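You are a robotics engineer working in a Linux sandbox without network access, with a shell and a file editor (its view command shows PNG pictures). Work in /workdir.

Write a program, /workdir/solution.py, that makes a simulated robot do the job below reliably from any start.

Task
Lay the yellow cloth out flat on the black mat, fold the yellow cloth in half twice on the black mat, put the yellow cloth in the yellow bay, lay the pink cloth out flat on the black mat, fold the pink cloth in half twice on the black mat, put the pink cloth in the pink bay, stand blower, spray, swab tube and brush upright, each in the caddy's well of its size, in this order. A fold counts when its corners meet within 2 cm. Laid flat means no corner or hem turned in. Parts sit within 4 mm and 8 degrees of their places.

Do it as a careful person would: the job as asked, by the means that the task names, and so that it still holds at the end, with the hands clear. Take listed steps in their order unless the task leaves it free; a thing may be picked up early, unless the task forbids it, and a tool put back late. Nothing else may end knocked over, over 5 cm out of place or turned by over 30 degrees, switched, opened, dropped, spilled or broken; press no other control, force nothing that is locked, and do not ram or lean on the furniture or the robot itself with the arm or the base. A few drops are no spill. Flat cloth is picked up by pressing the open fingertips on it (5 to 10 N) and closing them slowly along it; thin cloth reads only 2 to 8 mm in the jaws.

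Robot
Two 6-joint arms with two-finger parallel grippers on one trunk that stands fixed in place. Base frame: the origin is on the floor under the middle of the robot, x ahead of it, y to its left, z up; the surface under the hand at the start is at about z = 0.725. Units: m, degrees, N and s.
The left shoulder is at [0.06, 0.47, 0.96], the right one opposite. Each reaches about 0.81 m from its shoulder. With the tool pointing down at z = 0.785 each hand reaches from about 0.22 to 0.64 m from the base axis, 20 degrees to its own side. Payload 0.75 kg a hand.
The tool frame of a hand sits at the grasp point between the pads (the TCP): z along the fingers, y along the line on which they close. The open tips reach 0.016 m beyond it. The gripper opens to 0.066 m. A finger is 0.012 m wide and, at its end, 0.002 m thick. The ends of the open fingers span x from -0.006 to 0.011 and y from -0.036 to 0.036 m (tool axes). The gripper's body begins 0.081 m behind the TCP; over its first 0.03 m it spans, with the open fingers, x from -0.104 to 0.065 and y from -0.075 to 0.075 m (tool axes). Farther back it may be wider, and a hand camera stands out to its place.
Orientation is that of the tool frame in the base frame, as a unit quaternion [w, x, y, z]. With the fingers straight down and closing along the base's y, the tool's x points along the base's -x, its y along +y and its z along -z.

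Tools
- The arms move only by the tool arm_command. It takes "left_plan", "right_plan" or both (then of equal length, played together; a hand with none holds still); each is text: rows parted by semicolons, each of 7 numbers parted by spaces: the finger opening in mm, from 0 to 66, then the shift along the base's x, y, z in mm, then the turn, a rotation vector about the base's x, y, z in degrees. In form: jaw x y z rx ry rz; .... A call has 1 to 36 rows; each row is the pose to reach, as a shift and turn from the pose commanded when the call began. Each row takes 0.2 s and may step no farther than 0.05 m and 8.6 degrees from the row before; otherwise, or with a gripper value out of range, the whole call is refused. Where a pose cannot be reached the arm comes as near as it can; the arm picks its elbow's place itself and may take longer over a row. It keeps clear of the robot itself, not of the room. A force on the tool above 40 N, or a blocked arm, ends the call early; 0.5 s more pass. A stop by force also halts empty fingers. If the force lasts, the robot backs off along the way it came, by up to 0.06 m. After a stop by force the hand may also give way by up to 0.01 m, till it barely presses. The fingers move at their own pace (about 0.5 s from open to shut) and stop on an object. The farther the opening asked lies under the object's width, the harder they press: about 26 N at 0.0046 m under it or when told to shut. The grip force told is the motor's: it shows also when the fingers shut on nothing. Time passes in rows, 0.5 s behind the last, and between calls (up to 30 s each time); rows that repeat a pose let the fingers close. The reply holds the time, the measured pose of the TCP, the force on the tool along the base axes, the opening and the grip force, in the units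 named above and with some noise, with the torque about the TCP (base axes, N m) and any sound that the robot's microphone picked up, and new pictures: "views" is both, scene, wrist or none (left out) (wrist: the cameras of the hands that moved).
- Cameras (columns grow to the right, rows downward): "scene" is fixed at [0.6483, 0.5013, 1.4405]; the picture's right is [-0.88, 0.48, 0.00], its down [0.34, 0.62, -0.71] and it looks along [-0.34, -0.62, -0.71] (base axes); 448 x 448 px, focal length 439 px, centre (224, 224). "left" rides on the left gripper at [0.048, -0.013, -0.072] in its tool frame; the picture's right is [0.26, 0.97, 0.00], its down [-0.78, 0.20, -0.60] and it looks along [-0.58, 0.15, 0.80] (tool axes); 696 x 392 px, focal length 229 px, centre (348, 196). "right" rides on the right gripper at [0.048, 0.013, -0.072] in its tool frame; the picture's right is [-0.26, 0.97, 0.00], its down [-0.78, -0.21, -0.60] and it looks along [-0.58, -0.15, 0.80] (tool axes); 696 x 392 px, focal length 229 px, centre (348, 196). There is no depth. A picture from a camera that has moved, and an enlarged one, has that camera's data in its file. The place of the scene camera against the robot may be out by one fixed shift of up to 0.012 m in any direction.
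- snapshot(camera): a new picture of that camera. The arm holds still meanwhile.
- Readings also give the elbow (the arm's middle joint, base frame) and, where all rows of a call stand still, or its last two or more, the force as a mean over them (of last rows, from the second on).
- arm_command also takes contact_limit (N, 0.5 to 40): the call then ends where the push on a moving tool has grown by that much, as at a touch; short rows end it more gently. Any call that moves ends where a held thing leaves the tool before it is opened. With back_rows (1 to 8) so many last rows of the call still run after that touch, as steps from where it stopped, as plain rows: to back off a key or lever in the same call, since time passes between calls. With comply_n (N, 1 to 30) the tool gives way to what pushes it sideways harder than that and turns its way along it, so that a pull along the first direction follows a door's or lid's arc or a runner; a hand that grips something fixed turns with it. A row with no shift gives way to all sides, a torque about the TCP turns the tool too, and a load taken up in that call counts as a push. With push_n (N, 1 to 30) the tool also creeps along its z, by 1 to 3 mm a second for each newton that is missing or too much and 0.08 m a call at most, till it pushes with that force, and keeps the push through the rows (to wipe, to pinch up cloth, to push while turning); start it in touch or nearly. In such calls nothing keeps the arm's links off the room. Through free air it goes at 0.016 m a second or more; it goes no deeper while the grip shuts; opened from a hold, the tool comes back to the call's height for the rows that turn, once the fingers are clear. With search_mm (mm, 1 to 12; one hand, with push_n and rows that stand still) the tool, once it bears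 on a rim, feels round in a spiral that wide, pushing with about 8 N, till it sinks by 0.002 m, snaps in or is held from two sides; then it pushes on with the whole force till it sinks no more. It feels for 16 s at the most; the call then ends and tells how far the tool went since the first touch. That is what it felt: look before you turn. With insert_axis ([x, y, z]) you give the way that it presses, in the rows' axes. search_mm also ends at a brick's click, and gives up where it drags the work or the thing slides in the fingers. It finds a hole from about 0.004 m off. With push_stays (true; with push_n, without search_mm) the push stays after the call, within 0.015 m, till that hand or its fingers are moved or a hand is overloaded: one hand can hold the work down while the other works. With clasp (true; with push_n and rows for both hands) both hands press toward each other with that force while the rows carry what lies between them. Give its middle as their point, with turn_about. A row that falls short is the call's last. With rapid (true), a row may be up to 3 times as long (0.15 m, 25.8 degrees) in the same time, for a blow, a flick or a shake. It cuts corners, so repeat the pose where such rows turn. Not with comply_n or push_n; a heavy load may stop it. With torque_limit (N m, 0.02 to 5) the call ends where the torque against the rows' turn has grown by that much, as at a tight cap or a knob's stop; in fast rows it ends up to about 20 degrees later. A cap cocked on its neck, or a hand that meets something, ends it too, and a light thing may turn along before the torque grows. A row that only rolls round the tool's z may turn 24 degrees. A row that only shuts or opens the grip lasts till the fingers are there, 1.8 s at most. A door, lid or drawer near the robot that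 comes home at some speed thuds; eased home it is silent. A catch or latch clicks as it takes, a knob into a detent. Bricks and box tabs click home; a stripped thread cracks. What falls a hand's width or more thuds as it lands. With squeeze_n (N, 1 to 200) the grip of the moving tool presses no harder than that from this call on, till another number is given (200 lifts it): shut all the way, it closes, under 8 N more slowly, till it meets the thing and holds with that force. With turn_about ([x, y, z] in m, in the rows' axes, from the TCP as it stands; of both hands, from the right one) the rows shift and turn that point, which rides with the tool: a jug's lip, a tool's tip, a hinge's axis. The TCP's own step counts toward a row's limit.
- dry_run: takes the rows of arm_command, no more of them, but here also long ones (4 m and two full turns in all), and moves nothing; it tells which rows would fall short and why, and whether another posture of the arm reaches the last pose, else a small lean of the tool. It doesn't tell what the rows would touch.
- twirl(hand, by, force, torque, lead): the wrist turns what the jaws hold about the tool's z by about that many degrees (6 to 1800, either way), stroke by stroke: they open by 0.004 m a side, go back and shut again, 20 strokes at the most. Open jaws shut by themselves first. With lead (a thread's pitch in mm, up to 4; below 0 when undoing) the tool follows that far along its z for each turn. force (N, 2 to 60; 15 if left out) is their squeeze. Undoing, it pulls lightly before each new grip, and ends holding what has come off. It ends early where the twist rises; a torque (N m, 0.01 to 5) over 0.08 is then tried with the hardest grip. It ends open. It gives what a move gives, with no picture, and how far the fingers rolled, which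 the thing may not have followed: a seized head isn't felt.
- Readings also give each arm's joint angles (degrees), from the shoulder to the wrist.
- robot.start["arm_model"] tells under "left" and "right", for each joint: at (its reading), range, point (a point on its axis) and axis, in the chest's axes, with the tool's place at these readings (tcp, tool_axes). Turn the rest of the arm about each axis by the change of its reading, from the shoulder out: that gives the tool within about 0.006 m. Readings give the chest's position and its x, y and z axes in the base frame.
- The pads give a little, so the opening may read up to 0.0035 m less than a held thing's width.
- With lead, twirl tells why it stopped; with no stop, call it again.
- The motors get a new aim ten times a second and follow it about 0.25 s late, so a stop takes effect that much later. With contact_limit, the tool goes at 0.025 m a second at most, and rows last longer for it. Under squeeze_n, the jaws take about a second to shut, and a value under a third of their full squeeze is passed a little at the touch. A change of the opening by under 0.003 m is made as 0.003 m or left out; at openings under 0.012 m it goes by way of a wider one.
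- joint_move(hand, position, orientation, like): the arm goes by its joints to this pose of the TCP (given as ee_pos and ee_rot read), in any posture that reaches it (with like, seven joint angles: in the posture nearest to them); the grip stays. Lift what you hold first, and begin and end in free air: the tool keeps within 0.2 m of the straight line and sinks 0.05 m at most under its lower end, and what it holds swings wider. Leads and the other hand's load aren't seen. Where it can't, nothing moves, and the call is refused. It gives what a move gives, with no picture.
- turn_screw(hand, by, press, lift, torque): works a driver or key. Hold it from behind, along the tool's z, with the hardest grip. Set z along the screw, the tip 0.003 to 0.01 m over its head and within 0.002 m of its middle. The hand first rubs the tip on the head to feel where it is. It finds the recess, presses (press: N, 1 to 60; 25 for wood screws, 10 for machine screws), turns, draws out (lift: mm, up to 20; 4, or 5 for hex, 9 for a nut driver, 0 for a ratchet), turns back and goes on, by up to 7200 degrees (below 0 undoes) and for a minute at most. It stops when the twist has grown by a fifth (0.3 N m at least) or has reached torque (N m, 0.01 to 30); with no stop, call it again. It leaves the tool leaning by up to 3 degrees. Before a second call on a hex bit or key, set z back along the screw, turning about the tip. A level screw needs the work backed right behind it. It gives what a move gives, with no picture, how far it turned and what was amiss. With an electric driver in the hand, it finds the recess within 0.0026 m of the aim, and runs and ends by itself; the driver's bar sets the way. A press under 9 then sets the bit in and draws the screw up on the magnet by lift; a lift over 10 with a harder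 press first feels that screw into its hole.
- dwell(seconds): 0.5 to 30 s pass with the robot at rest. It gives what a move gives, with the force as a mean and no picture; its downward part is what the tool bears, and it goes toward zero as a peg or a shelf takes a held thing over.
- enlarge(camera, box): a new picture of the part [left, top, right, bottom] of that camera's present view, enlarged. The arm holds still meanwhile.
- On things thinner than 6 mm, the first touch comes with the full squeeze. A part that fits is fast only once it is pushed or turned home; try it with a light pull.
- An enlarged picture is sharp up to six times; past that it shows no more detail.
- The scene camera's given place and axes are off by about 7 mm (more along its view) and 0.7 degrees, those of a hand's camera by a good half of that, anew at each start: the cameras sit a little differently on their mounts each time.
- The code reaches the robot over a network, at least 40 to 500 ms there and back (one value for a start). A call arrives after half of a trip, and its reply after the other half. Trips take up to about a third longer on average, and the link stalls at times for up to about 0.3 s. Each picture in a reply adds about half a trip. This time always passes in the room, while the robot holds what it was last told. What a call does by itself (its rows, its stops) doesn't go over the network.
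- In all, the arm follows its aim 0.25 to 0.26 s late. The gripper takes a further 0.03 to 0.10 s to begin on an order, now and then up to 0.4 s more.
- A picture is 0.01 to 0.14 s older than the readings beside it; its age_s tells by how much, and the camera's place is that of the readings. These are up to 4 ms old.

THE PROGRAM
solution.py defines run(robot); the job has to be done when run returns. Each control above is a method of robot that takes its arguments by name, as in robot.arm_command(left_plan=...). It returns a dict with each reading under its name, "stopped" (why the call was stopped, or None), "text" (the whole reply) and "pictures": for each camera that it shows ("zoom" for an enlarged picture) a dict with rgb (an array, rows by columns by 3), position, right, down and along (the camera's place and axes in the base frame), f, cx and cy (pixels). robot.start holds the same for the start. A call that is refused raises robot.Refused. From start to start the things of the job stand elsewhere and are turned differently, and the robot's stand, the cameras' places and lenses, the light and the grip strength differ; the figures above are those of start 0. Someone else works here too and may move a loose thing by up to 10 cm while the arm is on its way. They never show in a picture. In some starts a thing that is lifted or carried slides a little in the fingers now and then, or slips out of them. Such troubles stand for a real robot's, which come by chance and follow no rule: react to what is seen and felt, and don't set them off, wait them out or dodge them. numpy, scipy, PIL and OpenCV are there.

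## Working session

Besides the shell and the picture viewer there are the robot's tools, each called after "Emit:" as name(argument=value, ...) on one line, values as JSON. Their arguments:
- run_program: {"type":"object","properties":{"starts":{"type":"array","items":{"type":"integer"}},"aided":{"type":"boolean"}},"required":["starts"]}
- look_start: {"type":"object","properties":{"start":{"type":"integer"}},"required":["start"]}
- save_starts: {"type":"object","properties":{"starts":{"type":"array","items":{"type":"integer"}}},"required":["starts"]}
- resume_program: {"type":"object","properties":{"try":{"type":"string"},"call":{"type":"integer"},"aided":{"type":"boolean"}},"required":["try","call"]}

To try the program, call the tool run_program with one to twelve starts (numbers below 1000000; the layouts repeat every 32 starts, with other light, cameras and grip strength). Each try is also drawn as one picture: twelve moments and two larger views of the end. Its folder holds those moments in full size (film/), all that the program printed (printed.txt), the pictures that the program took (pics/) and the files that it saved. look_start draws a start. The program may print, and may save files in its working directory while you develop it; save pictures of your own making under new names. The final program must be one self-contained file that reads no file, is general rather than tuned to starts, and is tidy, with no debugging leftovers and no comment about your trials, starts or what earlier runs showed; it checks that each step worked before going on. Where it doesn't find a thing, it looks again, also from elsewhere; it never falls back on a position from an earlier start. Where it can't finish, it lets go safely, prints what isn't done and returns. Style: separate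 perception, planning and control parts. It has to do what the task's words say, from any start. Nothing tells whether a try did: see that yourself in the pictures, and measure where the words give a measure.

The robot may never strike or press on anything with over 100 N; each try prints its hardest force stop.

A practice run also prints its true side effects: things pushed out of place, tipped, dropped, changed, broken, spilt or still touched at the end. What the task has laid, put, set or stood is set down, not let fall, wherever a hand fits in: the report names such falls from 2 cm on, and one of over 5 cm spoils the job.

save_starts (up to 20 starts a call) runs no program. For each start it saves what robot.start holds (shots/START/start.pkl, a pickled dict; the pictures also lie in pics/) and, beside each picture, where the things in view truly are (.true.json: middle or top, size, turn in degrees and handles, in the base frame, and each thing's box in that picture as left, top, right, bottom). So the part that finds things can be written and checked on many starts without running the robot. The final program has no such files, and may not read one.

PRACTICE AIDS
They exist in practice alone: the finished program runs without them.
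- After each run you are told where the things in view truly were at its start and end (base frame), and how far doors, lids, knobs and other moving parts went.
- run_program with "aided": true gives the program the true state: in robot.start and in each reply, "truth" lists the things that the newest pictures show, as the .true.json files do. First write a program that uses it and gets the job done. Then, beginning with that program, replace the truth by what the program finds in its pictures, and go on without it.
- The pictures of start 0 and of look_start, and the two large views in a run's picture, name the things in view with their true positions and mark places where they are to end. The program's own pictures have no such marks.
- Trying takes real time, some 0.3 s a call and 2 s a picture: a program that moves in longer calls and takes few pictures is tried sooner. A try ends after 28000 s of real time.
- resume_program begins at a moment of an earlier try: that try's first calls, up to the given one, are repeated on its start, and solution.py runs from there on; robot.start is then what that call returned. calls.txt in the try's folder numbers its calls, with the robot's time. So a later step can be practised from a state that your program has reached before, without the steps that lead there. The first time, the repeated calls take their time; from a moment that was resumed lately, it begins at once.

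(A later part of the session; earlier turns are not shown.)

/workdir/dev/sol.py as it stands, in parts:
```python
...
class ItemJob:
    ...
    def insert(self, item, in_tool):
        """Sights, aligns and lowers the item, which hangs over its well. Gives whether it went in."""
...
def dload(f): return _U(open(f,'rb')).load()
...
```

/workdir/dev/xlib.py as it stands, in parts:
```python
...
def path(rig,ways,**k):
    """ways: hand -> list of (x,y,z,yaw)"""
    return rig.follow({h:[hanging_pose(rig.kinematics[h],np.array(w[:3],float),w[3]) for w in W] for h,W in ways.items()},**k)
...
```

```bash
cd /workdir; cat src/d_control.py src/f_run.py src/e_job.py
```

```text
# --------------------------------------------------------------------------------------
# Control: the arms and the cameras
# --------------------------------------------------------------------------------------
ROW_TIME = 0.2
JOINT_LAG = np.radians([0.12, 0.6, 0.3, 0.0, 0.0, 0.0])
TRIM_LIMIT = np.array([0.025] * 3 + [0.06] * 3)
STIFFNESS = 1400.0


class Unfinished(Exception):
    """A step of the job cannot be done."""


class Rig:
    """Moves the hands to calibrated poses. It keeps track of the commanded pose, since the
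    robot's rows count from there, and trims away what the soft joints lag behind it."""

    def __init__(self, robot):
        self.robot, self.reading = robot, robot.start
        chest = np.array(robot.start["chest position"])
        self.kinematics = {hand: Kinematics(robot.start["arm_model"][hand], chest) for hand in HANDS}
        self.calibration = Calibration(self.kinematics, robot.start)
        self.commanded = {hand: read_pose(self.reading, hand) for hand in HANDS}
        self.aim = {hand: self.pose(hand) for hand in HANDS}
        self.trim = {hand: np.zeros(6) for hand in HANDS}
        self.leaning = {hand: np.zeros(6) for hand in HANDS}
        self.adrift = set()
        self.samples = {hand: View(robot.start["pictures"][hand], hand, self.calibration, robot.start) for hand in HANDS}
        self.jaw = {hand: min(1000 * self.reading[hand + "_width"], FULL_OPEN) for hand in HANDS}

    def pose(self, hand):
        """Where the tool truly is."""
        return self.calibration.correction(hand, joint_angles(self.reading, hand)) @ read_pose(self.reading, hand)

    def width(self, hand):
        return self.reading[hand + "_width"]

    def force(self, hand):
        return np.array(self.reading.get(hand + "_mean force", self.reading[hand + "_ft_force"]))

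    def joints_for(self, hand, pose):
        return self.kinematics[hand].inverse(self.calibration.as_read(hand, pose))[0]

    def command_for(self, hand, pose):
        """The command that leads the pose by what the joints' friction will hold back."""
        arm, read = self.kinematics[hand], self.calibration.as_read(hand, pose)
        q = arm.inverse(read)[0]
        ahead = arm.forward(q + JOINT_LAG * self.leaning[hand]) @ arm.forward(q).inverse() @ read
        return Pose(ahead.p + self.trim[hand][:3], turn(self.trim[hand][3:]) @ ahead.R)

    def lean_into(self, hand, before, after):
        """Notes which way each joint last moves on the way between two poses."""
        share = max(0.0, 1 - 0.015 / max(norm(after.p - before.p), 0.002 * before.angle_to(after), 1e-6))
        change = self.joints_for(hand, after) - self.joints_for(hand, before.toward(after, share))
        self.leaning[hand] = np.clip(self.leaning[hand] + change / np.radians(0.2), -1, 1)

    def play(self, rows, **options):
        """Sends rows of (commanded pose, opening) for each hand. Gives why it stopped, if it did."""
        count = len(next(iter(rows.values())))
        for first in range(0, count, 36):
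            plans = {}
            for hand, part in rows.items():
                origin = self.commanded[hand]
                numbers = [(jaw, *(1000 * (pose.p - origin.p)), *np.degrees(turn_vector(pose.R @ origin.R.T)))
                           for pose, jaw in part[first:first + 36]]
                plans[hand + "_plan"] = "; ".join(" ".join(f"{v:.3f}" for v in row) for row in numbers)
            self.reading = self.robot.arm_command(**plans, **options)
            short = re.search(r"out of reach\D*(\d+)", self.reading["text"])
            last = first + int(short.group(1)) if short else min(first + 36, count)
            for hand, part in rows.items():
                self.commanded[hand], self.jaw[hand] = part[last - 1]
            if self.reading["stopped"] or short:
                dbg("STOP", self.reading["stopped"], self.reading["text"][:200].split("\ntime")[0])  #dbg
                for hand in rows:
                    self.aim[hand], self.trim[hand] = self.pose(hand), np.zeros(6)
                    if self.reading["stopped"] or hand + " hand out of reach" in self.reading["text"]:
                        self.commanded[hand] = read_pose(self.reading, hand)
                self.adrift |= set(rows) if short else set()
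                return self.reading["stopped"] or "out of reach"
        return None

    def follow(self, paths, speed=0.2, jaws=None, pause=0, **options):
        """Takes the hands together through their lists of poses, at `speed` at the most."""
        paths = {hand: path if isinstance(path, list) else [path] for hand, path in paths.items()}
        jaws = {**self.jaw, **(jaws or {})}
        marks, lengths = {hand: [self.commanded[hand]] for hand in paths}, [0.0]
        for goals in zip(*paths.values()):
            for hand, goal in zip(paths, goals):
                self.lean_into(hand, self.aim[hand], goal)
                self.aim[hand] = goal
            goals = {hand: self.command_for(hand, self.aim[hand]) for hand in paths}
            lengths.append(lengths[-1] + 1e-6 + max(
                max(norm(goal.p - marks[hand][-1].p) / min(speed * ROW_TIME, 0.048), marks[hand][-1].angle_to(goal) / 8.2)
                for hand, goal in goals.items()))
            for hand, goal in goals.items():
                marks[hand].append(goal)
        count = int(np.ceil(lengths[-1]))
        shares = np.interp(np.linspace(0, lengths[-1], count + 1)[1:], lengths, np.arange(len(lengths)))
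        legs = np.minimum(shares.astype(int), len(lengths) - 2)
        rows = {hand: [(poses[leg].toward(poses[leg + 1], share - leg), jaws[hand]) for leg, share in zip(legs, shares)]
                + [(poses[-1], jaws[hand])] * pause for hand, poses in marks.items()}
        return self.play(rows, **options)

    def recover(self, hand):
        """Gives a hand that fell short of a row, or whose wrist has flipped over, a known
        command again, in the posture that the plans assume."""
        if hand not in self.adrift and joint_angles(self.reading, hand)[4] > 0:
            return
        dbg("RECOVER", hand)  #dbg
        self.follow({hand: self.pose(hand).shifted(max(0.0, 0.87 - self.pose(hand).tip[2]) * UP)})
        like = np.insert(np.degrees(self.kinematics[hand].inverse(REST[hand])[0]), 2, 0.0)
        x, y, z, w = Rotation.from_matrix(REST[hand].R).as_quat()
        self.reading = self.robot.joint_move(hand=hand, position=REST[hand].p.tolist(), orientation=[w, x, y, z], like=like.tolist())
        self.commanded[hand], self.aim[hand], self.trim[hand] = read_pose(self.reading, hand), self.pose(hand), np.zeros(6)
        self.adrift.discard(hand)

    def travel(self, goals, over=0.84, **options):
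        """Takes empty hands to their goals: up to the height `over`, across by the joints,
        so that no wrist runs into its end, and down."""
        paths = {}
        for hand, goal in goals.items():
            self.recover(hand)
            start, end = (pose.shifted(max(0.0, over - pose.tip[2]) * UP) for pose in (self.aim[hand], goal))
            paths[hand] = joint_path(self.kinematics[hand], start, end) + [goal]
        for stage in in_turns(paths):
            stop = self.follow(stage, speed=0.24, **options)
            if stop:
                return stop
        return None

    def miss(self, hand):
        """Shift and turn from where the tool is to where it was aimed."""
        pose, aim = self.pose(hand), self.aim[hand]
        return np.concatenate([aim.p - pose.p, turn_vector(aim.R @ pose.R.T)])

    def settle(self, hands, within=0.0015, tries=4, axes=(1, 1, 1)):
        """Trims the command till the tools rest at their aims. Gives whether they do."""
        weights = np.array([*axes, 1, 1, 1], float)
        for _ in range(tries):
            off = [hand for hand in hands if norm(self.miss(hand)[:3] * axes) > within
                   or norm(self.miss(hand)[3:]) > np.radians(1.5)]
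            if not off:
                return True
            for hand in off:
                miss = weights * self.miss(hand)
                self.lean_into(hand, self.aim[hand].shifted(-miss[:3]), self.aim[hand])
                self.trim[hand] = np.clip(self.trim[hand] + 0.6 * miss, -TRIM_LIMIT, TRIM_LIMIT)
            if self.follow({hand: self.aim[hand] for hand in off}, pause=1):
                return False
        return all(norm(self.miss(hand)[:3] * axes) <= within for hand in hands)

    def grip(self, jaws, rows=1, **options):
        """Changes the openings evenly over so many rows; the hands hold still."""
        return self.play({hand: [(self.commanded[hand], self.jaw[hand] + (jaw - self.jaw[hand]) * (k + 1) / rows)
                                 for k in range(rows)] for hand, jaw in jaws.items()}, **options)

    def press(self, forces, deepest=0.014):
        """Lowers the hands, which are just over the surface, till each bears on it with its force."""
        sunk = {hand: 0.0 for hand in forces}
        for _ in range(5):
            steps = {hand: np.clip((force - self.force(hand)[2]) / STIFFNESS, -0.004, deepest - sunk[hand])
                     for hand, force in forces.items()}
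            steps = {hand: step for hand, step in steps.items() if abs(step) > 0.001}
            if not steps:
                break
            for hand, step in steps.items():
                sunk[hand] += step
                self.aim[hand] = self.aim[hand].shifted(-step * UP)
            self.play({hand: [(self.commanded[hand].shifted(-step * UP), self.jaw[hand])] * 3 for hand, step in steps.items()})

    def shift(self, shifts, **options):
        return self.follow({hand: self.aim[hand].shifted(shift) for hand, shift in shifts.items()}, **options)

    def rest(self, *hands):
        self.travel({hand: REST[hand] for hand in hands}, over=0.87)

    def approach(self, grasps):
        """Brings the open fingertips just over their places. Gives whether they got there."""
        staging = {hand: grasp.pose.shifted(0.06 * UP) for hand, grasp in grasps.items()}
        if len(grasps) == 2:
            apart = room_to_turn(staging)
            staging = {hand: within_reach(self.kinematics[hand], pose.shifted(apart[hand])) for hand, pose in staging.items()}
        idle = {hand: REST[hand] for hand in HANDS if hand not in grasps}
        if self.travel({**staging, **idle}, over=0.81, jaws={hand: grasp.opening for hand, grasp in grasps.items()}):
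            return False
        if self.follow({hand: [grasp.pose.shifted(height * UP) for height in (0.04, 0.022)] for hand, grasp in grasps.items()},
                       speed=0.1, pause=1):
            return False
        self.settle(grasps, 0.002, 3)
        return True

    def touch(self, grasps):
        """Presses the fingertips on their places. Gives whether they got there."""
        if not self.approach(grasps) or self.follow({h: g.pose.shifted(0.002 * UP) for h, g in grasps.items()}, speed=0.05, pause=2):
            return False
        self.press({hand: grasp.force for hand, grasp in grasps.items()})
        state(self, grasps, "pressed")  #dbg
        return True

    def stroke(self, grasps, opening, shares):
        """Slides the fingertips along the surface to another opening, by these shares of the way."""
        stop = self.play({hand: [(self.commanded[hand].shifted(share * grasp.drift), grasp.opening + share * (opening - grasp.opening))
                                 for share in shares] for hand, grasp in grasps.items()})
        if not stop:
            self.aim.update({hand: self.aim[hand].shifted(grasp.drift) for hand, grasp in grasps.items()})
        return stop

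    def put_back(self, grasps):
        """Undoes a grasp: presses on where the fingers shut, and opens them along the surface."""
        self.follow({hand: grasp.shut.shifted(0.004 * UP) for hand, grasp in grasps.items()}, speed=0.06, pause=2)
        self.press({hand: 4.0 for hand in grasps})
        for hand, grasp in grasps.items():
            self.stroke({hand: replace(grasp, opening=0.0, drift=-grasp.drift)}, grasp.opening, (0.2, 0.4, 0.6, 0.8, 1.0, 1.0))
        self.withdraw(grasps)

    def take(self, grasps):
        """Presses the open fingertips on cloth and shuts them slowly. Gives the hands that hold it."""
        if not self.touch(grasps):
            return []
        if self.stroke(grasps, 0.0, (0.18, 0.36, 0.54, 0.7, 1.0, 1.0)):
            self.grip({hand: 0.0 for hand in grasps})
        dbg("closing error", {h: (mm(self.pose(h).tip - g.shut.tip), mm(g.drift)) for h, g in grasps.items()})  #dbg
        state(self, grasps, "shut")  #dbg
        return self.holding(grasps)

    def holding(self, hands):
        return [hand for hand in hands if self.width(hand) > 0.0008]

    def pursue(self, paths, **options):
        """Follows paths with cloth in the hands, also when it stirs in the fingers."""
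        for _ in range(3):
            stop = self.follow(paths, **options)
            if not stop or "left" not in stop.replace("left hand", ""):
                break
            hand, path = next(iter(paths.items()))
            passed = np.argmin([norm(pose.p - self.aim[hand].p) for pose in path])
            paths = {hand: path[min(passed + 1, len(path) - 1):] for hand, path in paths.items()}
        return stop

    def let_go(self, hands, opening=36.0):
        """Opens the hands and takes them up and apart."""
        self.grip({hand: max(opening, self.jaw[hand]) for hand in hands})
        self.withdraw(hands)

    def withdraw(self, hands):
        poses = {hand: self.aim[hand].shifted(0.06 * UP) for hand in hands}
        apart = room_to_turn(poses) if len(poses) == 2 else {hand: np.zeros(3) for hand in hands}
        self.follow({hand: [within_reach(self.kinematics[hand], pose.shifted(share * apart[hand])) for share in (0, 1)]
                     for hand, pose in poses.items()}, speed=0.15)

    def look(self, camera, box=None):
        """A new view of a camera, or of the part `box` of its picture, enlarged."""
        if box is None:
            picture = self.robot.snapshot(camera=camera)["pictures"][camera]
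        else:
            picture = self.robot.enlarge(camera=camera, box=[int(v) for v in box])["pictures"]["zoom"]
        return View(picture, camera, self.calibration, self.reading)

    def face(self, hand, centre, cover, heights):
        """Has a hand's camera look down on a square of the table, with the other hand out of the way."""
        steps = np.linspace(-cover, cover, 7)
        points = np.array([at_height(centre + np.array(offset), MAT_Z) for offset in itertools.product(steps, steps)])
        pose = viewing_pose(self.kinematics[hand], self.samples[hand], points, heights)
        self.travel({**REST, hand: pose}, over=0.87, jaws={hand: FULL_OPEN}, pause=2)

    def survey(self, hand, centre, cover, margin, heights=(0.48, 0.42, 0.36, 0.30)):
        """An enlarged view of a square of the table, and a plan of it with a margin."""
        self.face(hand, centre, cover, heights)
        grid = Grid(centre - cover - margin, centre + cover + margin, 0.001)
        return self.look_at(hand, grid.points(MAT_Z)[::10, ::10].reshape(-1, 3)), grid

    def look_at(self, hand, points):
        """An enlarged view of the part of a hand's picture that shows these points."""
        sample = self.samples[hand]
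        pixels = sample.project(points, self.pose(hand) @ self.calibration.camera_in_tool(hand))[0]
        size = np.array(sample.rgb.shape[1::-1])
        low = np.clip(pixels.min(axis=0), 0, size - 40)
        return self.look(hand, [*low, *np.clip(pixels.max(axis=0), low + 40, size)])


# --------------------------------------------------------------------------------------
# The job: all of it
# --------------------------------------------------------------------------------------
def clear_hands(rig):
    """Opens the hands and takes them up to their places of rest."""
    rig.grip({hand: FULL_OPEN for hand in HANDS}, rows=3)
    rig.rest(*HANDS)


def run(robot):
    rig = Rig(robot)
    items = ItemJob(rig)
    steps = [("find the mat and the caddy", lambda: calibrate(rig))]
    steps += [(f"fold and stow the {colour} cloth", lambda colour=colour: ClothJob(rig, colour).do()) for colour in BAY_CENTRES]
    steps += [(f"stand the {item.name} in its well", lambda item=item: items.stand(item)) for item in ITEMS]
    try:
        while steps:
            steps[0][1]()
            steps.pop(0)
    except (Unfinished, robot.Refused) as trouble:
        print(f"Stopped: {trouble}. Not done: " + "; ".join(name for name, _ in steps))
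    clear_hands(rig)


# --------------------------------------------------------------------------------------
# The job: finding one's bearings
# --------------------------------------------------------------------------------------
LEAST_CONTRAST = {"mat": 0.13, "caddy": 0.065}


def rough_places(views):
    """Places of the mat and the caddy, from as many of the views as it takes, or None."""
    found = {}
    for view in views:
        for thing, least in LEAST_CONTRAST.items():
            contrast, place = search_place(view, thing)
            dbg(thing, contrast, place)  #dbg
            if contrast > found.get(thing, (least,))[0]:
                found[thing] = (contrast, place)
        if len(found) == 2:
            return {thing: place for thing, (_, place) in found.items()}
    return None


def views_of_table(rig):
    """A view of the scene camera, then views of the right hand's from one place after another."""
    yield rig.look("scene")
    for spot in [(0.55, -0.25), (0.42, -0.2), (0.5, -0.05), (0.45, -0.4), (0.3, -0.25)]:
        pose = within_reach(rig.kinematics["right"], Pose(at_height(spot, 1.06), tool_axes(10, 15)))
        rig.follow({"right": pose}, jaws={"right": 0}, pause=1)
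        yield rig.look("right")


def tour(rig, hand, target):
    """Views of a place from many poses of a hand."""
    views = []
    for pose in calibration_poses(rig.kinematics[hand], target):
        rig.follow({hand: pose}, jaws={hand: 0}, pause=1)
        views.append(rig.look(hand))
    rig.follow({hand: REST[hand]})
    return views


def calibrate(rig):
    """Fits both arms' errors and the places of mat and caddy to pictures from many poses."""
    rig.follow(REST, pause=1)
    places = rough_places(views_of_table(rig))
    for attempt in range(3):
        if places is None:
            break
        views = {hand: tour(rig, hand, (1 - share) * places["mat"][:2] + share * places["caddy"][:2])
                 for hand, share in (("right", 0.35), ("left", -0.15))}
        if fit_calibration(rig.calibration, views, places["mat"]):
            rig.aim.update({hand: rig.pose(hand) for hand in HANDS})
            return
        rig.calibration.forget()
        places = rough_places(itertools.islice(views_of_table(rig), 1 + 2 * attempt, None))
    raise Unfinished("the mat and the caddy were not both found")
```

```bash
cd /workdir; cat src/b_perception2.py; cat dev/dbg.py; cat dev/x42.py; cat dev/build.py
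```

```text
# --------------------------------------------------------------------------------------
# Perception: the cloths
# --------------------------------------------------------------------------------------
@dataclass
class Corner:
    """A convex point of a silhouette, with the directions in which its two edges leave it."""

    point: np.ndarray
    ahead: np.ndarray
    behind: np.ndarray
    crookedness: float
    index: int

    @property
    def inward(self):
        return unit(self.ahead + self.behind)

    @property
    def angle(self):
        return float(np.degrees(np.arccos(np.clip(self.ahead @ self.behind, -1, 1))))


def fit_line(points):
    """Middle, direction (from the first point to the last) and scatter of points on a line."""
    middle = points.mean(axis=0)
    _, spread, axes = np.linalg.svd(points - middle, full_matrices=False)
    return middle, axes[0] * np.sign(axes[0] @ (points[-1] - points[0])), spread[1] / np.sqrt(len(points))


def crossing(a, along_a, b, along_b):
    return a + along_a * np.linalg.lstsq(np.stack([along_a, -along_b], axis=1), b - a, rcond=None)[0][0]


class Silhouette:
    """The shape of a cloth seen from above. Its rim runs anticlockwise, a point each mm."""

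    def __init__(self, grid, mask, known):
        self.grid, self.mask = grid, mask
        cells = max(cv2.findContours(mask.astype(np.uint8), cv2.RETR_EXTERNAL, cv2.CHAIN_APPROX_NONE)[0], key=len)[:, 0, ::-1]
        unknown = cv2.dilate(np.pad(~known, 1, constant_values=True).astype(np.uint8), np.ones((7, 7), np.uint8))[1:-1, 1:-1]
        self.hidden = float(unknown[cells[:, 0], cells[:, 1]].sum() * grid.step)
        rim = ndimage.gaussian_filter1d(grid.places(cells), 1.5, axis=0, mode="wrap")
        if np.sum(rim[:, 0] * np.roll(rim[:, 1], -1) - rim[:, 1] * np.roll(rim[:, 0], -1)) < 0:
            rim = rim[::-1]
        run = np.concatenate([[0], np.cumsum(np.linalg.norm(np.diff(rim, axis=0), axis=1))])
        self.rim = np.stack([np.interp(np.arange(0, run[-1], 0.001), run, rim[:, k]) for k in (0, 1)], axis=1)
        self.area = float(mask.sum() * grid.step ** 2)
        self.centre = grid.places(np.argwhere(mask).mean(axis=0))
        self.corners = self.find_corners()

    def stretch(self, first, last):
        """The rim's points from one index to another, in that order."""
        return self.rim[np.arange(first, last, 1 if last > first else -1) % len(self.rim)]

    def find_corners(self, arm=22):
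        ahead, behind = np.roll(self.rim, -arm, axis=0) - self.rim, self.rim - np.roll(self.rim, arm, axis=0)
        bend = np.arctan2(behind[:, 0] * ahead[:, 1] - behind[:, 1] * ahead[:, 0], (behind * ahead).sum(axis=1))
        peaks = (bend == ndimage.maximum_filter1d(bend, 2 * arm + 1, mode="wrap")) & (bend > np.radians(24))
        corners = []
        for index in np.flatnonzero(peaks):
            (a, ahead, off_a), (b, behind, off_b) = (fit_line(self.stretch(index + 5 * way, index + 40 * way)) for way in (1, -1))
            point = crossing(a, ahead, b, behind)
            blunt = norm(point - self.rim[index])
            corners.append(Corner(point if blunt < 0.005 else self.rim[index], ahead, behind,
                                  max(off_a, off_b, 0.2 * blunt), int(index)))
        return corners

    def inward(self, index, arm=25):
        """The direction into the cloth at a point of the rim."""
        return left_of(unit(self.rim[(index + arm) % len(self.rim)] - self.rim[index - arm]))

    def covers(self, places):
        cells = np.moveaxis(self.grid.cells(places), -1, 0)
        return ndimage.map_coordinates(self.mask.astype(np.uint8), cells.reshape(2, -1), order=0).reshape(cells.shape[1:]) > 0

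    def section(self, place, along, reach):
        """From where to where the cloth lies on a line through `place`, within `reach` of it."""
        steps = np.arange(-reach, reach, 0.001)
        runs, count = ndimage.label(self.covers(place + steps[:, None] * along))
        if not count:
            return 0.0, 0.0
        run = steps[runs == runs[np.where(runs > 0, np.abs(steps), np.inf).argmin()]]
        return float(run[0]), float(run[-1])

    def extent(self, along):
        return float((self.rim @ along).min()), float((self.rim @ along).max())


def over_caddy(caddy, places, margin):
    """Whether places lie within a margin round the caddy, whose frame is given."""
    local = (np.asarray(places)[..., :2] - caddy.p[:2]) @ caddy.R[:2, :2]
    return np.all((local > CADDY_BOX[0] - margin) & (local < CADDY_BOX[1] + margin), axis=-1)


def largest_patch(mask):
    mask = ndimage.binary_fill_holes(cv2.morphologyEx(mask.astype(np.uint8), cv2.MORPH_OPEN, np.ones((3, 3), np.uint8)))
    patches, count = ndimage.label(mask)
    return patches == 1 + np.bincount(patches.ravel(), minlength=2)[1:].argmax()


def cloth_silhouette(view, colour, grid, z=CLOTH_Z, barred=False):
    """The largest patch of the colour outside the barred cells, or None."""
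    strength, known = grid.sample(view, colour_strength(view.rgb, colour), z)
    allowed = known & ~np.asarray(barred)
    core = largest_patch((strength > 0.12) & allowed)
    if core.sum() * grid.step ** 2 < 0.003:
        return None
    distance = ndimage.distance_transform_edt(~core) * grid.step
    around = np.median(np.clip(strength[(distance > 0.005) & (distance < 0.015)], -0.12, 0.05))
    mask = (strength > (np.median(strength[core]) + around) / 2) & allowed & (distance < 0.02)
    return Silhouette(grid, largest_patch(mask), known)


def bare_stretch(view, colour, edge, inward):
    """How far inward from a place a view shows the mat bare of cloth, up to 4 cm."""
    runs = np.arange(0.0, 0.04, 0.001)
    pixels = view.project(np.array([at_height(edge + run * inward, MAT_Z) for run in runs]))[0]
    covered = ndimage.map_coordinates(colour_strength(view.rgb, colour), pixels.T[::-1], order=1, mode="nearest") > 0.15
    return float(runs[np.convolve(covered, np.ones(3), "same") > 2].min(initial=0.04))


class Quad:
    """The four straight sides that fit a silhouette best. The corners run near right, far
    right, far left, near left; side k leads from corner k to the next."""

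    def __init__(self, shape):
        self.shape = shape
        box = cv2.boxPoints(cv2.minAreaRect((1000 * shape.rim).astype(np.float32))).astype(float) / 1000
        box = box[np.argsort([wrap(heading(corner - box.mean(axis=0))) for corner in box])]
        sides = [self.fit_side(start, end) for start, end in zip(box, np.roll(box, -1, axis=0))]
        self.corners = np.array([crossing(*sides[k - 1], *sides[k]) for k in range(4)])
        self.centre = self.corners.mean(axis=0)
        self.sides = np.roll(self.corners, -1, axis=0) - self.corners
        self.lengths = np.linalg.norm(self.sides, axis=1)
        depth = np.min([(shape.rim - corner) @ left_of(unit(side)) for corner, side in zip(self.corners, self.sides)], axis=0)
        from_corners = np.linalg.norm(shape.rim - self.corners[:, None], axis=2)
        self.dent, self.bulge = float(depth[from_corners.min(axis=0) > 0.03].max(initial=0.0)), float(-depth.min())
        self.blunts = from_corners.min(axis=1)
        self.blunt = float(self.blunts.max())
        self.skew = abs(norm(self.corners[2] - self.corners[0]) - norm(self.corners[3] - self.corners[1]))

    def fit_side(self, start, end):
        along = unit(end - start)
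        run, depth = (self.shape.rim - start) @ along, (self.shape.rim - start) @ left_of(along)
        near = (run > 0.015) & (run < norm(end - start) - 0.015) & (depth < 0.035)
        if near.sum() < 10:
            return start, along
        line = np.array([0.0, np.median(depth[near])])
        for _ in range(8):
            line = np.polyfit(run[near], depth[near], 1, w=1 / np.hypot(0.002, depth[near] - np.polyval(line, run[near])))
        return start + line[1] * left_of(along), unit(along + line[0] * left_of(along))

    def middle_of(self, side):
        return self.corners[side] + self.sides[side] / 2

    def rim_at(self, side, onward=0.0):
        """The point of the true rim by the middle of a side, or so far on from it."""
        inside = self.middle_of(side) + onward * unit(self.sides[side]) + 0.02 * self.inward(side)
        return inside + self.shape.section(inside, self.inward(side), 0.04)[0] * self.inward(side)

    def inward(self, side):
        return left_of(unit(self.sides[side]))

    def margin_on(self, frame, size):
        """How far the cloth keeps inside a rectangle of that size round a frame."""
        return float((size / 2 - np.abs((self.shape.rim - frame.p[:2]) @ frame.R[:2, :2])).min())


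@dataclass
class Lack:
    """A place on the rim of an open cloth where so much of it seems turned in. The lower the
    rank, the surer it is that this side, and not the opposite one, is at fault."""

    point: np.ndarray
    outward: np.ndarray
    depth: float
    rank: int


def find_lacks(sheet):
    """Where a nearly open cloth falls short of its full square: blunt corners, and both ends
    of each line across it that is too short."""
    shape, lacks = sheet.shape, []
    for corner, blunt in zip(sheet.corners, sheet.blunts):
        index = int(np.linalg.norm(shape.rim - corner, axis=1).argmin())
        lacks.append(Lack(shape.rim[index], -shape.inward(index, 8), 1.5 * blunt, 0))
    for side, rank in enumerate((2, 1, 2, 3)):
        inward, opposite = sheet.inward(side), (side + 2) % 4
        runs, depths = ((shape.rim - sheet.corners[side]) @ way for way in (unit(sheet.sides[side]), inward))
        for run in np.linspace(0.017, sheet.lengths[side] - 0.017, 9):
            line = np.flatnonzero(np.abs(runs - run) < 0.004)
            if len(line):
                first, last = line[depths[line].argmin()], line[depths[line].argmax()]
                dent_opposite = max(0.0, (shape.rim[last] - sheet.corners[opposite]) @ sheet.inward(opposite))
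                depth = CLOTH_SIDE - (depths[last] - depths[first]) - dent_opposite
                lacks.append(Lack(shape.rim[first], -inward, depth, 0 if depths[first] > 0.005 else rank))
    return lacks
import pickle, time, os, traceback
np.set_printoptions(precision=4,suppress=True,linewidth=200)
_ST={'n':0,'log':[],'truth':{},'t':0,'img':0}
def dbg(*a):
    with open('dbg.txt','a') as f: print(f"[{_ST['n']} {_ST['t']:.0f}s]",*a,file=f)
def dimg(name,im):
    _ST['img']+=1
    os.makedirs('d',exist_ok=True); cv2.imwrite(f"d/{_ST['n']:03d}_{name}.png",im[...,::-1] if im.ndim==3 else im)
def dsave(name,obj):
    os.makedirs('d',exist_ok=True); pickle.dump(obj,open(f"d/{_ST['n']:03d}_{name}.pkl",'wb'))
def _truth(r):
    T=r.get('truth')
    if isinstance(T,dict): T=T.get('things',[])
    for t in T or []: _ST['truth'][t['name']]=t
def truth(n): return _ST['truth'].get(n)
class Tap:
    def __init__(s,robot): s._r=robot; s.start=robot.start; s.Refused=robot.Refused; _truth(robot.start)
    def __getattr__(s,n):
        f=getattr(s._r,n)
        def g(**k):
            t=time.time()
            try: r=f(**k)
            except Exception as e:
                _ST['n']+=1; dbg('REFUSED',n,e); raise
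            _ST['n']+=1; _ST['t']=r.get('time',_ST['t']); _truth(r)
            _ST['log'].append((_ST['n'],n,k,{a:b for a,b in r.items() if a!='pictures'},time.time()-t))
            return r
        return g
def checkpoint(obj,name=''):
    """state for resume_program"""
    rig=obj.rig if hasattr(obj,'rig') else obj
    robot=rig.robot; rig.robot=None
    os.makedirs('ck',exist_ok=True); pickle.dump((obj,_ST['n'],_ST['truth']),open(f"ck/{_ST['n']:03d}{name}.pkl",'wb')); rig.robot=robot
class _U(pickle.Unpickler):
    def find_class(s,m,n):
        if n in globals() and isinstance(globals()[n],type) and not m.startswith(('numpy','scipy','builtins')): return globals()[n]
        return super().find_class(m,n)
def dload(f): return _U(open(f,'rb')).load()
def restore(f,robot):
    obj,_ST['n'],T=dload(f); _ST['truth'].update(T); rig=obj.rig if hasattr(obj,'rig') else obj
    rig.robot=robot
    return obj
def wrap_run(f):
    def run(robot):
        import sys,types
        m=sys.modules.get(Pose.__module__)
        if m is None or getattr(m,'Pose',None) is not Pose:
            m=types.ModuleType(Pose.__module__); m.__dict__.update(globals()); sys.modules[Pose.__module__]=m
        t=time.time()
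        try: f(Tap(robot))
        except Exception:
            dbg(traceback.format_exc()); raise
        finally:
            dbg('real time %.0f cpu %.0f'%(time.time()-t,time.process_time())); pickle.dump(_ST['log'],open('log.pkl','wb'))
    return run
def mm(v): return np.round(np.array(v,float)*1000,1).tolist()
def state(rig,hs,name): dbg(name,{h:(np.round(rig.pose(h).tip*1000).astype(int).tolist(),rig.force(h).round(1).tolist(),mm(rig.width(h))) for h in hs})
def true_corners(rig,colour=None):
    t=truth((colour or _ST.get('cloth','yellow'))+' cloth'); m=truth('black mat')
    if not t or not m: return None
    c=np.array(t['own_corners']); x,y,a=rig.calibration.values['mat','place']
    c[:,:2]=(c[:,:2]-m['top'][:2])@about_z(np.degrees(a))[:2,:2].T+[x,y]; return c
def spread_of(colour):
    t=truth(colour+' cloth')
    if t:
        c=np.array(t['own_corners']); c=c[np.argsort(c[:,2])]; dbg('REL',np.round((c-c[0])[1:]*1000).astype(int).tolist(),'max %.0f'%(1000*max(norm(a-b) for a in c for b in c)),t['centre'],t['top_z'])
def report(job,S):
    t=truth(job.colour+' cloth'); _ST['tc']=true_corners(job.rig,job.colour)
    dbg('see',job.colour,'area %.2f'%(S.area/CLOTH_SIDE**2),*(('open',t['lies_open'],'top',t['top_z']) if t else ()))
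    if t and S.area<0.58*CLOTH_SIDE**2:
        c=np.array(t['own_corners']); D=sorted((norm(c[i]-c[j]),i,j) for i in range(4) for j in range(i))
        if D[5][0]<0.06: spread_of(job.colour)
        elif D[1][0]<0.05: dbg('PAIRS',[np.round((c[i]-c[j])*np.sign(c[i][2]-c[j][2])*1000).astype(int).tolist() for _,i,j in D[:2]])
    dsave('see',(S.view,S.grid,dict(_ST['truth'])))
def draw(S,view,name,marks=(),dots=()):
    g=Grid(S.centre-0.2,S.centre+0.2,0.001); im,k=g.sample(view,view.rgb,CLOTH_Z); im[~k]//=3; im=im.copy()
    P=lambda p: tuple(int(round(v)) for v in g.cells(p)[::-1])
    for c in S.corners:
        cv2.putText(im,f'{c.angle:.0f}/{c.crookedness*1000:.1f}',P(c.point-0.016*c.inward+[0.004,-0.025]),0,0.42,(0,200,255),1)
    if _ST.get('tc') is not None:
        for i,c in enumerate(_ST['tc']): cv2.circle(im,P(c),4,(0,255,0),2)
    for a,b in marks: cv2.line(im,P(a),P(b),(255,0,0),3)
    for p in dots: cv2.circle(im,P(p),3,(255,255,255),-1)
    dimg(name,im)
def show(S,name,grasps,handles=None):
    draw(S,S.view,name,[g.fingertips for g in grasps.values()],[h.point for h in (handles or {}).values()])
    if grasps: dbg(name,{h:'yaw %.0f lean %.0f'%(wrap(g.yaw),np.degrees(np.arccos(-g.pose.R[2,2]))) for h,g in grasps.items()})
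def variant():
    m=re.search(r'start(\d+)',os.getcwd()); return int(m.group(1))
def runno(): return int(os.getcwd().split('/')[-1][:3])
ITEM_NAMES={'blower':'air blower','spray':'screen spray','swab tube':'swab tube','brush':'dusting brush'}
def item_truth(item):
    t=truth(ITEM_NAMES[item.name]); c=truth('cleaning caddy')
    if not t or not c: return None
    a=c['yaw']+90; d=about_z(-a)@(np.array(t['centre'])-c['centre'])+[-item.well_x,-0.026-WELL_ROW,0]
    return 'true',mm(d[:2]),'foot',mm(t['foot_top_z'][0]),'tilt',t['tilt']
def item_error(rig,item,pose,well=None):
    t=truth(ITEM_NAMES[item.name]); c=truth('cleaning caddy')
    if not t or not c: return None
    if well is not None: return item_truth(item)
    C=rig.calibration.place('caddy'); p=C.apply(about_z(-c['yaw']-90)@(np.array(t['centre'])-c['centre'])+[0,-0.026,0])
    return np.round(1000*(pose.p-p)[:2]).astype(int).tolist()
def outlined(view,item,pose,well=None):
    im=np.clip(view.rgb*1.4,0,255).astype(np.uint8).copy()
    if pose is not None:
        for p in view.project(pose.apply(Figure(view,item,pose).edges()[0]))[0]: cv2.circle(im,tuple(int(round(v)) for v in np.clip(p,-1e4,1e4)),1,(255,255,0),-1)
    if well is not None:
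        for r in (item.bore,item.bore+WELL_RIM):
            for a in range(0,360,10): cv2.circle(im,tuple(int(round(v)) for v in view.project(at_height(well+r*direction(a),CADDY_TOP))[0]),1,(255,0,255),-1)
    return im
def offsets(job,q,name=''):
    c=true_corners(job.rig,job.colour); out=[]
    if c is None: return
    for i,p in enumerate(c):
        k=int(np.argmin(np.linalg.norm(q.corners-p[:2],axis=1))); sx=[1,-1,-1,1][k]; sy=[1,1,-1,-1][k]
        out.append((k,i,'%s%d(%3d,%3d,%2d)'%(['nr','fr','fl','nl'][k],i,1000*sx*(p[0]-q.corners[k][0]),1000*sy*(p[1]-q.corners[k][1]),1000*(p[2]-.728))))
    dbg('OFF',name,' '.join(o[2] for o in sorted(out)),np.round(q.lengths*1000).astype(int))
def peek(rig,name,hand='right',at=None):
    v=rig.look_at(hand,(rig.pose(hand).tip if at is None else at)+np.array(list(itertools.product((-.035,.035),(-.04,.04),(0,)))))
    dsave(name,v); dimg(name,cv2.resize(np.clip(v.rgb*1.5,0,255).astype(np.uint8),(400,int(400*v.rgb.shape[0]/v.rgb.shape[1])),interpolation=cv2.INTER_AREA))
def run(robot):
    rig=Rig(robot); calibrate(rig); ClothJob.MOVES=30
    find=ClothJob.find
    def timed(s,*a):
        if _ST['t']>LIMIT: raise Unfinished('time')
        return find(s,*a)
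    ClothJob.find=timed
    for colour in ('yellow','pink'):
        try: ClothJob(rig,colour).do()
        except Unfinished as e: dbg('UNFINISHED',e); break
LIMIT=560
"""build.py [exp file]: dev build keeps #dbg lines; 'final' strips them"""
import sys,glob,re
src=''.join(open(f).read() for f in sorted(glob.glob('/workdir/src/*.py')))
mode=sys.argv[1] if len(sys.argv)>1 else 'dev'
if mode=='final':
    out='\n'.join(l for l in src.split('\n') if not l.rstrip().endswith('#dbg'))
    open('/workdir/solution.py','w').write(out)
else:
    out=src+'\n\n'+open('/workdir/dev/dbg.py').read()
    open('/workdir/dev/sol.py','w').write(out)
    if mode=='lib': sys.exit()
    if mode!='dev': out+='\n\n'+open(mode).read()
    out+='\n\nrun=wrap_run(run)\n'
    open('/workdir/solution.py','w').write(out)
```

```bash
cd /workdir; python3 dev/tr.py 075; ls runs | tail -15; grep -E "PAIRS|REL|strip|packet|lift2|OFF (strip|packet|again)" runs/075_start7{14,16,20,22}/dbg.txt | cut -c1-220
```

```text
712  44:y28>R(4.1,2.5)o 69:y42>R(4.8,4.3)o 91:y31>D(2.4) 106:y37>R(2.2,2.0)o 127:y88>H(2.0,2.4)n 149:y96i0/16,0/12,0/11 179:y96i=7>H(2.2,2.4)n 202:y89i1/20,0/12,1/9 235:y88i0/15,0/9 252:y87i2/17,2/16 274:y87i2/11,2/12,2/11 UNFINISHED
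713  44:y28>R(2.7,2.7)o 74:y59>R(2.4,2.7)o 95:y77>H(1.1,1.6)n 115:y92i0/15,0/18,1/8,1/12 156:y92i2/17,2/16 178:y93i2/12 189:y92i1/8 201:y90i2/17,2/11 222:y89i1/11 236:y91=20>H(1.9,1.6)n 256:y94>R(2.4,2.2)o 278:y81>H(2.4,1.9)n 297:y93i0/28,0/19,0/13,1/8 UNFINISHED
714  44:y28>R(6.6,2.6)o 68:y38>R(1.9,3.4)o 90:y82>H(2.1,2.6)n 110:y91i0/13,0/8,0/14 141:y89i1/11 149:y89i1/8 159:y91i0/9 171:y91i=8>FOLD1 187:y50[[11,1,10],[29,0,1]]>L11.0 202:y49[[-4,15,16],[29,-2,1]]>L40.0 218:y26 REL49 REL37 235:p27>D(2.2) 251:p47>Rmiss 264:p46>H(1.9,1.9)n 282:p52>R(2.2,1.8)o 302:p82>H(2.2,1.9)n 325:p95i0/30 337:p94i0/16,0/14,0/8 UNFINISHED
715  44:y28>R(2.4,2.4)o 70:y50>R(2.2,2.4)!lefto 91:y41>D(2.4) 109:y36>R(3.0,2.4)o 130:y46>R(3.8,2.6)o 150:y79>H(1.6,2.2)n 173:y88i0/29,0/19,0/11 206:y90i0/20,1/8,1/8 238:y95i3/8 250:y95i=20>H(2.0,1.6)n 271:y85i0/51,0/21,0/20,0/31 314:y86i0/45,0/12,0/26,1/12 UNFINISHED
716  44:y28>R(4.8,4.4)o 67:y39>R(3.1,1.7)o 89:y54>R(1.7,2.0)o 112:y77>H(2.4,2.7)n 134:y95i0/28,0/21,0/11,0/9 174:y96i=9>FOLD1 190:y50[[2,-5,1],[-6,-6,15]]>L19.0 209:y49>L40.0 224:y28 REL38 REL38 243:p27>D(2.4) 264:p52>R(2.7,1.7)o 287:p48>R(2.0,3.4)o UNFINISHED
717  44:y28>R(5.9,3.3)o 68:y39>R(1.9,2.6)!lefto 90:y41>R(1.9,3.0)o 111:y52>R(2.6,1.9)o 130:y51>H(1.9,2.6)n 149:y73>H(1.5,1.9)n 169:y78>R(1.9,1.9)o 189:y81>H(2.2,1.9)n 209:y94i0/24,0/16 232:y94i0/16,1/15,0/8 259:y92i1/8 272:y93i1/9 UNFINISHED
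718  44:y28>R(4.7,4.0)o 67:y41>R(8.6,1.8)o 87:y83>H(1.8,2.2)n 107:y87i1/31,0/23,1/29,0/15 150:y89i0/10,0/9,1/22 181:y89i0/26,1/12 202:y90i0/36,1/16,1/12 231:y91i3/25,3/13 249:y90i0/13 257:y90=33>H(2.5,2.9)n 278:y92i0/26,0/20,0/12 312:y94i0/16 324:y93i2/9,2/11 UNFINISHED
719  44:y28>R(3.5,2.4)o 67:y42>R(1.8,2.4)o 85:y81>Hmiss 96:y79>Hmiss 108:y77>H(2.1,2.8)n 128:y91i0/23,0/15,0/16 160:y89i0/10,0/8,0/9,1/10 195:y88i0/23,1/11 217:y89i2/19,2/9 238:y87i3/12 249:y88i3/11 262:y88=32>Hmiss 277:y87i0/23,0/30,0/10,1/20,1/8 UNFINISHED
720  44:y28>R(4.3,2.7)o 68:y41>R(1.9,2.4)o 89:y79>H(1.9,2.2)n 111:y97i0/20,0/16,0/11 143:y97i0/8 154:y96i=15>H(2.4,2.4)n 175:y97i0/16,0/15,0/12 206:y97i0/8 216:y97i=8>FOLD1 230:y50[[0,0,0],[11,-17,14]]>L28.0 248:y27 REL27 REL31 267:p27>D(7.0) 281:p41>Rmiss 295:p42>H(2.4,2.4)n 316:p64>H(3.0,2.2)n UNFINISHED
721  44:y28>R(3.5,2.2)o 70:y39>R(2.0,2.0)o 94:y73>Hmiss 110:y69>R(2.0,2.0)o 128:y93>H(1.8,7.7)n 149:y93i0/13,0/13 172:y93i0/11,0/9,1/9 202:y94i=10>H(2.0,2.2)n 223:y94i0/31,0/20,0/14,0/9 265:y95i0/20,1/9 282:y95i=19>H(1.8,2.0)n UNFINISHED
722  44:y28>R(6.4,1.8)o 70:y48>R(2.4,2.6)o 91:y81>H(2.9,1.8)n 111:y95i0/16,0/8 137:y96i0/12,1/9 160:y96i3/8 172:y95i=11>H(2.0,2.0)n 193:y97i0/8 205:y97i=7>FOLD1 221:y52[[3,-4,6],[-2,-7,4]]>L40.0 241:y32[[-4,-3,2],[1,7,3]] REL126 260:p27>D(2.4) 278:p47>H(1.4,1.7)n 298:p48>R(1.8,1.7)o UNFINISHED
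723  44:y28>D(1.7) 59:y48>H(1.7,1.7)n 78:y99>R(2.6,2.6)o 100:y89>H(2.3,2.3)n 119:y97i0/12,0/11,0/12 148:y98i3/8 161:y97i=8>H!F(2.6,1.7)n 179:y98i0/11,0/8 201:y98i=10>H!Fmiss 213:y97>H(2.3,2.3)n 229:y92i0/33,0/20,1/12,1/13 268:y93i1/13,1/9 291:y94i0/8 303:y95i3/12,3/9 UNFINISHED
074_start709
074_start710
074_start711
075_start712
075_start713
075_start714
075_start715
075_start716
075_start717
075_start718
075_start719
075_start720
075_start721
075_start722
075_start723
runs/075_start714/dbg.txt:[187 314s] PAIRS [[11, 1, 10], [29, 0, 1]]
runs/075_start714/dbg.txt:[187 314s] strip [109.9, 261.1, 141.2, 251.8] dent bulge blunt skew margin [4.7, 17.9, 7.0, 0.1, 21.9]
runs/075_start714/dbg.txt:[187 314s] OFF strip fr0( 21,  1, 1) fr1( 10,  2,11) fl2(  7,  4, 1) fl3( 36,  4, 0) [110 261 141 252]
runs/075_start714/dbg.txt:[196 326s] lift2 opening 42.0 bare 11.0 width 8.6
runs/075_start714/dbg.txt:[202 336s] PAIRS [[-4, 15, 16], [29, -2, 1]]
runs/075_start714/dbg.txt:[202 336s] OFF again fr0( 26,-14, 1) fr1( 30,  0,17) fl2(  2,  5, 1) fl3( 31,  3, 0) [114 245 143 259]
runs/075_start714/dbg.txt:[211 348s] lift2 opening 42.0 bare 40.0 width 3.4
runs/075_start714/dbg.txt:[218 363s] REL [[7, -21, 0], [35, -20, 2], [-3, -2, 27]] max 49 [0.393, -0.041, 0.737] 0.773
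runs/075_start714/dbg.txt:[218 363s] packet [140.6, 141.9, 141.4, 118.7] dent bulge blunt skew margin [20.5, 9.3, 24.8, 1.8, 26.6]
runs/075_start714/dbg.txt:[218 363s] OFF packet fl0( 38, 10,27) fl1( 35,  8, 0) fl2(  0, 28, 2) fl3( 27, 29, 0) [141 142 141 119]
runs/075_start714/dbg.txt:[231 385s] REL [[27, 1, 0], [6, 17, 4], [-4, 11, 17]] max 37 [0.384, -0.382, 0.737] 0.764
runs/075_start716/dbg.txt:[190 354s] PAIRS [[2, -5, 1], [-6, -6, 15]]
runs/075_start716/dbg.txt:[190 354s] strip [132.7, 259.9, 128.7, 252.2] dent bulge blunt skew margin [4.5, 4.4, 9.3, 9.4, 18.7]
runs/075_start716/dbg.txt:[190 354s] OFF strip fr1( 10,  7, 0) fr2( 16,  1,15) fl0(  4,  2, 3) fl3(  2,  7, 4) [133 260 129 252]
runs/075_start716/dbg.txt:[203 373s] lift2 opening 42.0 bare 19.0 width 2.7
runs/075_start716/dbg.txt:[209 384s] OFF again fr1(  9, -2, 1) fr2( 30, 38,40) fl0(  5,  2, 3) fl3(  3,  8, 4) [129 250 132 256]
runs/075_start716/dbg.txt:[217 396s] lift2 opening 42.0 bare 40.0 width 2.4
runs/075_start716/dbg.txt:[224 408s] REL [[-9, -15, 1], [-8, -17, 3], [-7, -16, 34]] max 38 [0.399, -0.009, 0.733] 0.762
runs/075_start716/dbg.txt:[224 408s] packet [138.4, 130.6, 144.2, 136.0] dent bulge blunt skew margin [1.4, 1.6, 19.5, 9.7, 1.5]
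runs/075_start716/dbg.txt:[224 408s] OFF packet fl0( 15, 16, 1) fl1( 13, 17,34) fl2(  6,  1, 0) fl3( 14, 18, 3) [138 131 144 136]
runs/075_start716/dbg.txt:[239 436s] REL [[6, 2, 0], [-1, -1, 2], [1, -19, 31]] max 38 [0.391, -0.375, 0.734] 0.761
runs/075_start720/dbg.txt:[230 410s] PAIRS [[0, 0, 0], [11, -17, 14]]
runs/075_start720/dbg.txt:[230 410s] strip [128.9, 269.7, 127.2, 256.3] dent bulge blunt skew margin [5.5, 3.1, 16.3, 8.8, 9.9]
runs/075_start720/dbg.txt:[230 410s] OFF strip fr0( 10,  0, 9) fr1(  8,  9, 9) fl2( 21,  2, 0) fl3(  9, 19,14) [129 270 127 256]
runs/075_start720/dbg.txt:[241 426s] lift2 opening 42.0 bare 28.0 width 2.4
runs/075_start720/dbg.txt:[248 438s] REL [[-18, -13, 0], [-2, -26, 6], [-5, -17, 12]] max 27 [0.395, -0.007, 0.733] 0.751
runs/075_start720/dbg.txt:[248 438s] packet [130.5, 145.8, 134.3, 129.0] dent bulge blunt skew margin [3.6, 6.4, 15.5, 0.4, -5.5]
runs/075_start720/dbg.txt:[248 438s] OFF packet fl0(  5,  3, 0) fl1( 10, 20,12) fl2( 23, 16, 0) fl3(  7, 29, 6) [131 146 134 129]
runs/075_start720/dbg.txt:[263 464s] REL [[14, -13, 10], [19, -17, 11], [13, 11, 23]] max 31 [0.391, -0.365, 0.735] 0.755
runs/075_start722/dbg.txt:[221 397s] PAIRS [[3, -4, 6], [-2, -7, 4]]
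runs/075_start722/dbg.txt:[221 397s] strip [129.2, 262.5, 128.8, 256.7] dent bulge blunt skew margin [1.1, 1.9, 5.6, 1.8, 16.1]
runs/075_start722/dbg.txt:[221 397s] OFF strip fr2(  7,  4,11) fr3( 10,  8, 5) fl0(  6,  0, 0) fl1(  8,  6, 4) [129 262 129 257]
runs/075_start722/dbg.txt:[234 415s] lift2 opening 42.0 bare 40.0 width 8.3
runs/075_start722/dbg.txt:[241 432s] PAIRS [[-4, -3, 2], [1, 7, 3]]
runs/075_start722/dbg.txt:[241 432s] packet [136.9, 180.4, 132.0, 129.0] dent bulge blunt skew margin [9.0, 26.9, 13.2, 8.4, 7.2]
runs/075_start722/dbg.txt:[241 432s] OFF packet fr3(  0, 19, 0) fl0(  2, 19, 0) fl1(  6, 22, 2) fl2(  1, 12, 3) [137 180 132 129]
runs/075_start722/dbg.txt:[256 459s] REL [[-40, 116, 27], [-44, 114, 27], [-40, 114, 29]] max 126 [0.332, -0.411, 0.737] 0.761
```

```bash
cd /workdir; python3 -c "
import pickle,sys,json
sys.path.insert(0,'dev'); from sol import *
import glob
f=sorted(glob.glob('runs/075_start714/d/*_see.pkl'))[-1]
v,g,T=dload(f); print(json.dumps(T['yellow cloth'],indent=0)[:1500] if 'yellow cloth' in T else T.keys())
"; cat dev/mont.py dev/crop.py dev/tr.py
```

```text
{
"name": "yellow cloth",
"centre": [
0.384,
-0.382,
0.737
],
"corners": [
[
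0.327,
-0.437,
0.737
],
[
0.458,
-0.433,
0.74
],
[
0.453,
-0.324,
0.73
],
[
0.314,
-0.336,
0.734
]
],
"top_z": 0.764,
"own_corners": [
[
0.422,
-0.314,
0.747
],
[
0.432,
-0.308,
0.734
],
[
0.453,
-0.324,
0.73
],
[
0.426,
-0.325,
0.73
]
],
"lies_open": 0.26
}
"""mont.py size cols RUN:n,n,... : the planning picture at those calls"""
import cv2,glob,numpy as np,sys
H=int(sys.argv[1]); cols=int(sys.argv[2]); ims=[]
for a in sys.argv[3:]:
    r,ns=a.split(':')
    for n in ns.split(','):
        for f in sorted(glob.glob(f'/workdir/runs/{r.replace("_","_start")}/d/{int(n):03d}_*.png'))[-1:]:
            im=cv2.imread(f); im=np.clip(im*1.3,0,255).astype(np.uint8); m=min(im.shape[:2]); im=cv2.resize(im[:m,:m],(H,H),interpolation=cv2.INTER_AREA)
            cv2.putText(im,r[-3:]+' '+f.split('/')[-1][:-4],(2,11),0,0.45,(255,255,0),1); ims.append(im)
while len(ims)%cols: ims.append(np.zeros((H,H,3),np.uint8))
cv2.imwrite('/workdir/view/a.png',np.vstack([np.hstack(ims[i:i+cols]) for i in range(0,len(ims),cols)]))
"""crop.py mm_per_px cols pkl... : rectified crops around the cloth"""
import sys,glob; sys.path.insert(0,'/workdir/dev')
from sol import *
step=float(sys.argv[1]); cols=int(sys.argv[2]); ims=[]; half=float(os.environ.get('HALF',0.15))
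for a in sys.argv[3:]:
  for f in sorted(glob.glob('/workdir/runs/'+a+'*.pkl')):
    z,g,T=dload(f)[:3]; best=None
    for col in ('yellow','pink'):
        S=cloth_silhouette(z,col,g)
        if S and (best is None or norm(S.centre-(g.low+g.high)/2)<norm(best.centre-(g.low+g.high)/2)): best=S; colour=col
    G=Grid(best.centre-half,best.centre+half,step/1000); im,k=G.sample(z,z.rgb,CLOTH_Z); n=int(2000*half/step)-1
    im=np.clip(im*(200/np.percentile(im.max(2)[G.sample(z,colour_strength(z.rgb,colour),CLOTH_Z)[0]>0.2],80)),0,255).astype(np.uint8)
    t=T.get(colour+' cloth')
    if t:
        c=np.array(t['own_corners']); x,y,a=z.calibration.values['mat','place']; c[:,:2]=(c[:,:2]-T['black mat']['top'][:2])@about_z(np.degrees(a))[:2,:2].T+[x,y]
        for p in c: u=G.cells(p)[::-1].round().astype(int); cv2.circle(im,tuple(map(int,u)),3,(0,255,0),1); cv2.putText(im,'%d'%round(1000*p[2]-727),tuple(map(int,u+[-14,-4])),0,0.4,(0,255,255),1)
    cv2.putText(im,f.split('_start')[1].replace('/d/',' ')[:-4]+(' %.2f'%t['lies_open'] if t else ''),(2,12),0,0.45,(0,255,255),1); ims.append(im[:n,:n])
while len(ims)%cols: ims.append(ims[0]*0)
cv2.imwrite('/workdir/view/a.png',np.vstack([np.hstack(ims[i:i+cols]) for i in range(0,len(ims),cols)])[...,::-1])
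"""tr.py RUN: one token per move"""
import sys,glob,re
for r in sorted(glob.glob('/workdir/runs/'+sys.argv[1]+'*')):
    out=[]
    for l in open(r+'/dbg.txt'):
        m=re.match(r'\[(\d+) (\d+)s\] (.*)',l)
        if not m: continue
        n,t,x=m.groups(); w=x.split()
        if w[0]=='see': out.append(f' {n}:{w[1][0]}{int(100*float(w[5] if len(w)>4 else w[3]))}')
        elif w[0]=='spread' and w[1]=='merit': out.append('>'+{'True':'H','False':'R'}.get(w[-1],w[-1][0].upper()))
        elif w[0]=='drag': out.append('>D')
        elif w[0]=='lacks': out.append('i'+','.join('%s/%.0f'%(a,float(b)) for a,b in re.findall(r'\((\d), ([\d.]+)\)',x)))
        elif w[0]=='worst': out.append('=%.0f'%float(w[1]))
        elif w[0]=='MISSED': out.append('miss')
        elif w[0]=='SET': out.append('setdown')
        elif w[0]=='STOP': out.append('!'+('left' if 'left the tool' in x else 'F' if 'force' in x.split('time')[0] else 'reach'))
        elif w[0]=='lifted': out.append('('+','.join(re.findall(r'\], ([\d.]+)\)',x))+')')
        elif w[0]=='taut': out.append('n' if w[2]=='True' else 'o')
        elif w[0]=='fold1': out.append('>FOLD1')
        elif w[0]=='lift2': out.append('>L'+w[4])
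        elif w[0]=='PAIRS': out.append(x[5:].replace(' ',''))
        elif w[0]=='REL': out.append(' REL'+re.search(r'max (\d+)',x).group(1))
        elif w[0] in('UNFINISHED','Traceback'): out.append(' '+w[0])
    print(r.split('start')[1],''.join(out))
```

```bash
cd /workdir; python3 dev/crop.py 0.8 4 075_start714/d/171_see 075_start714/d/187_see 075_start714/d/202_see 075_start714/d/218_see 075_start716/d/174_see 075_start716/d/190_see 075_start716/d/209_see 075_start716/d/224_see 075_start720/d/216_see 075_start720/d/230_see 075_start720/d/248_see 075_start723/d/078_see 075_start722/d/205_see 075_start722/d/221_see 075_start722/d/241_see 075_start723/d/119_see
```

```text
(no output)
```

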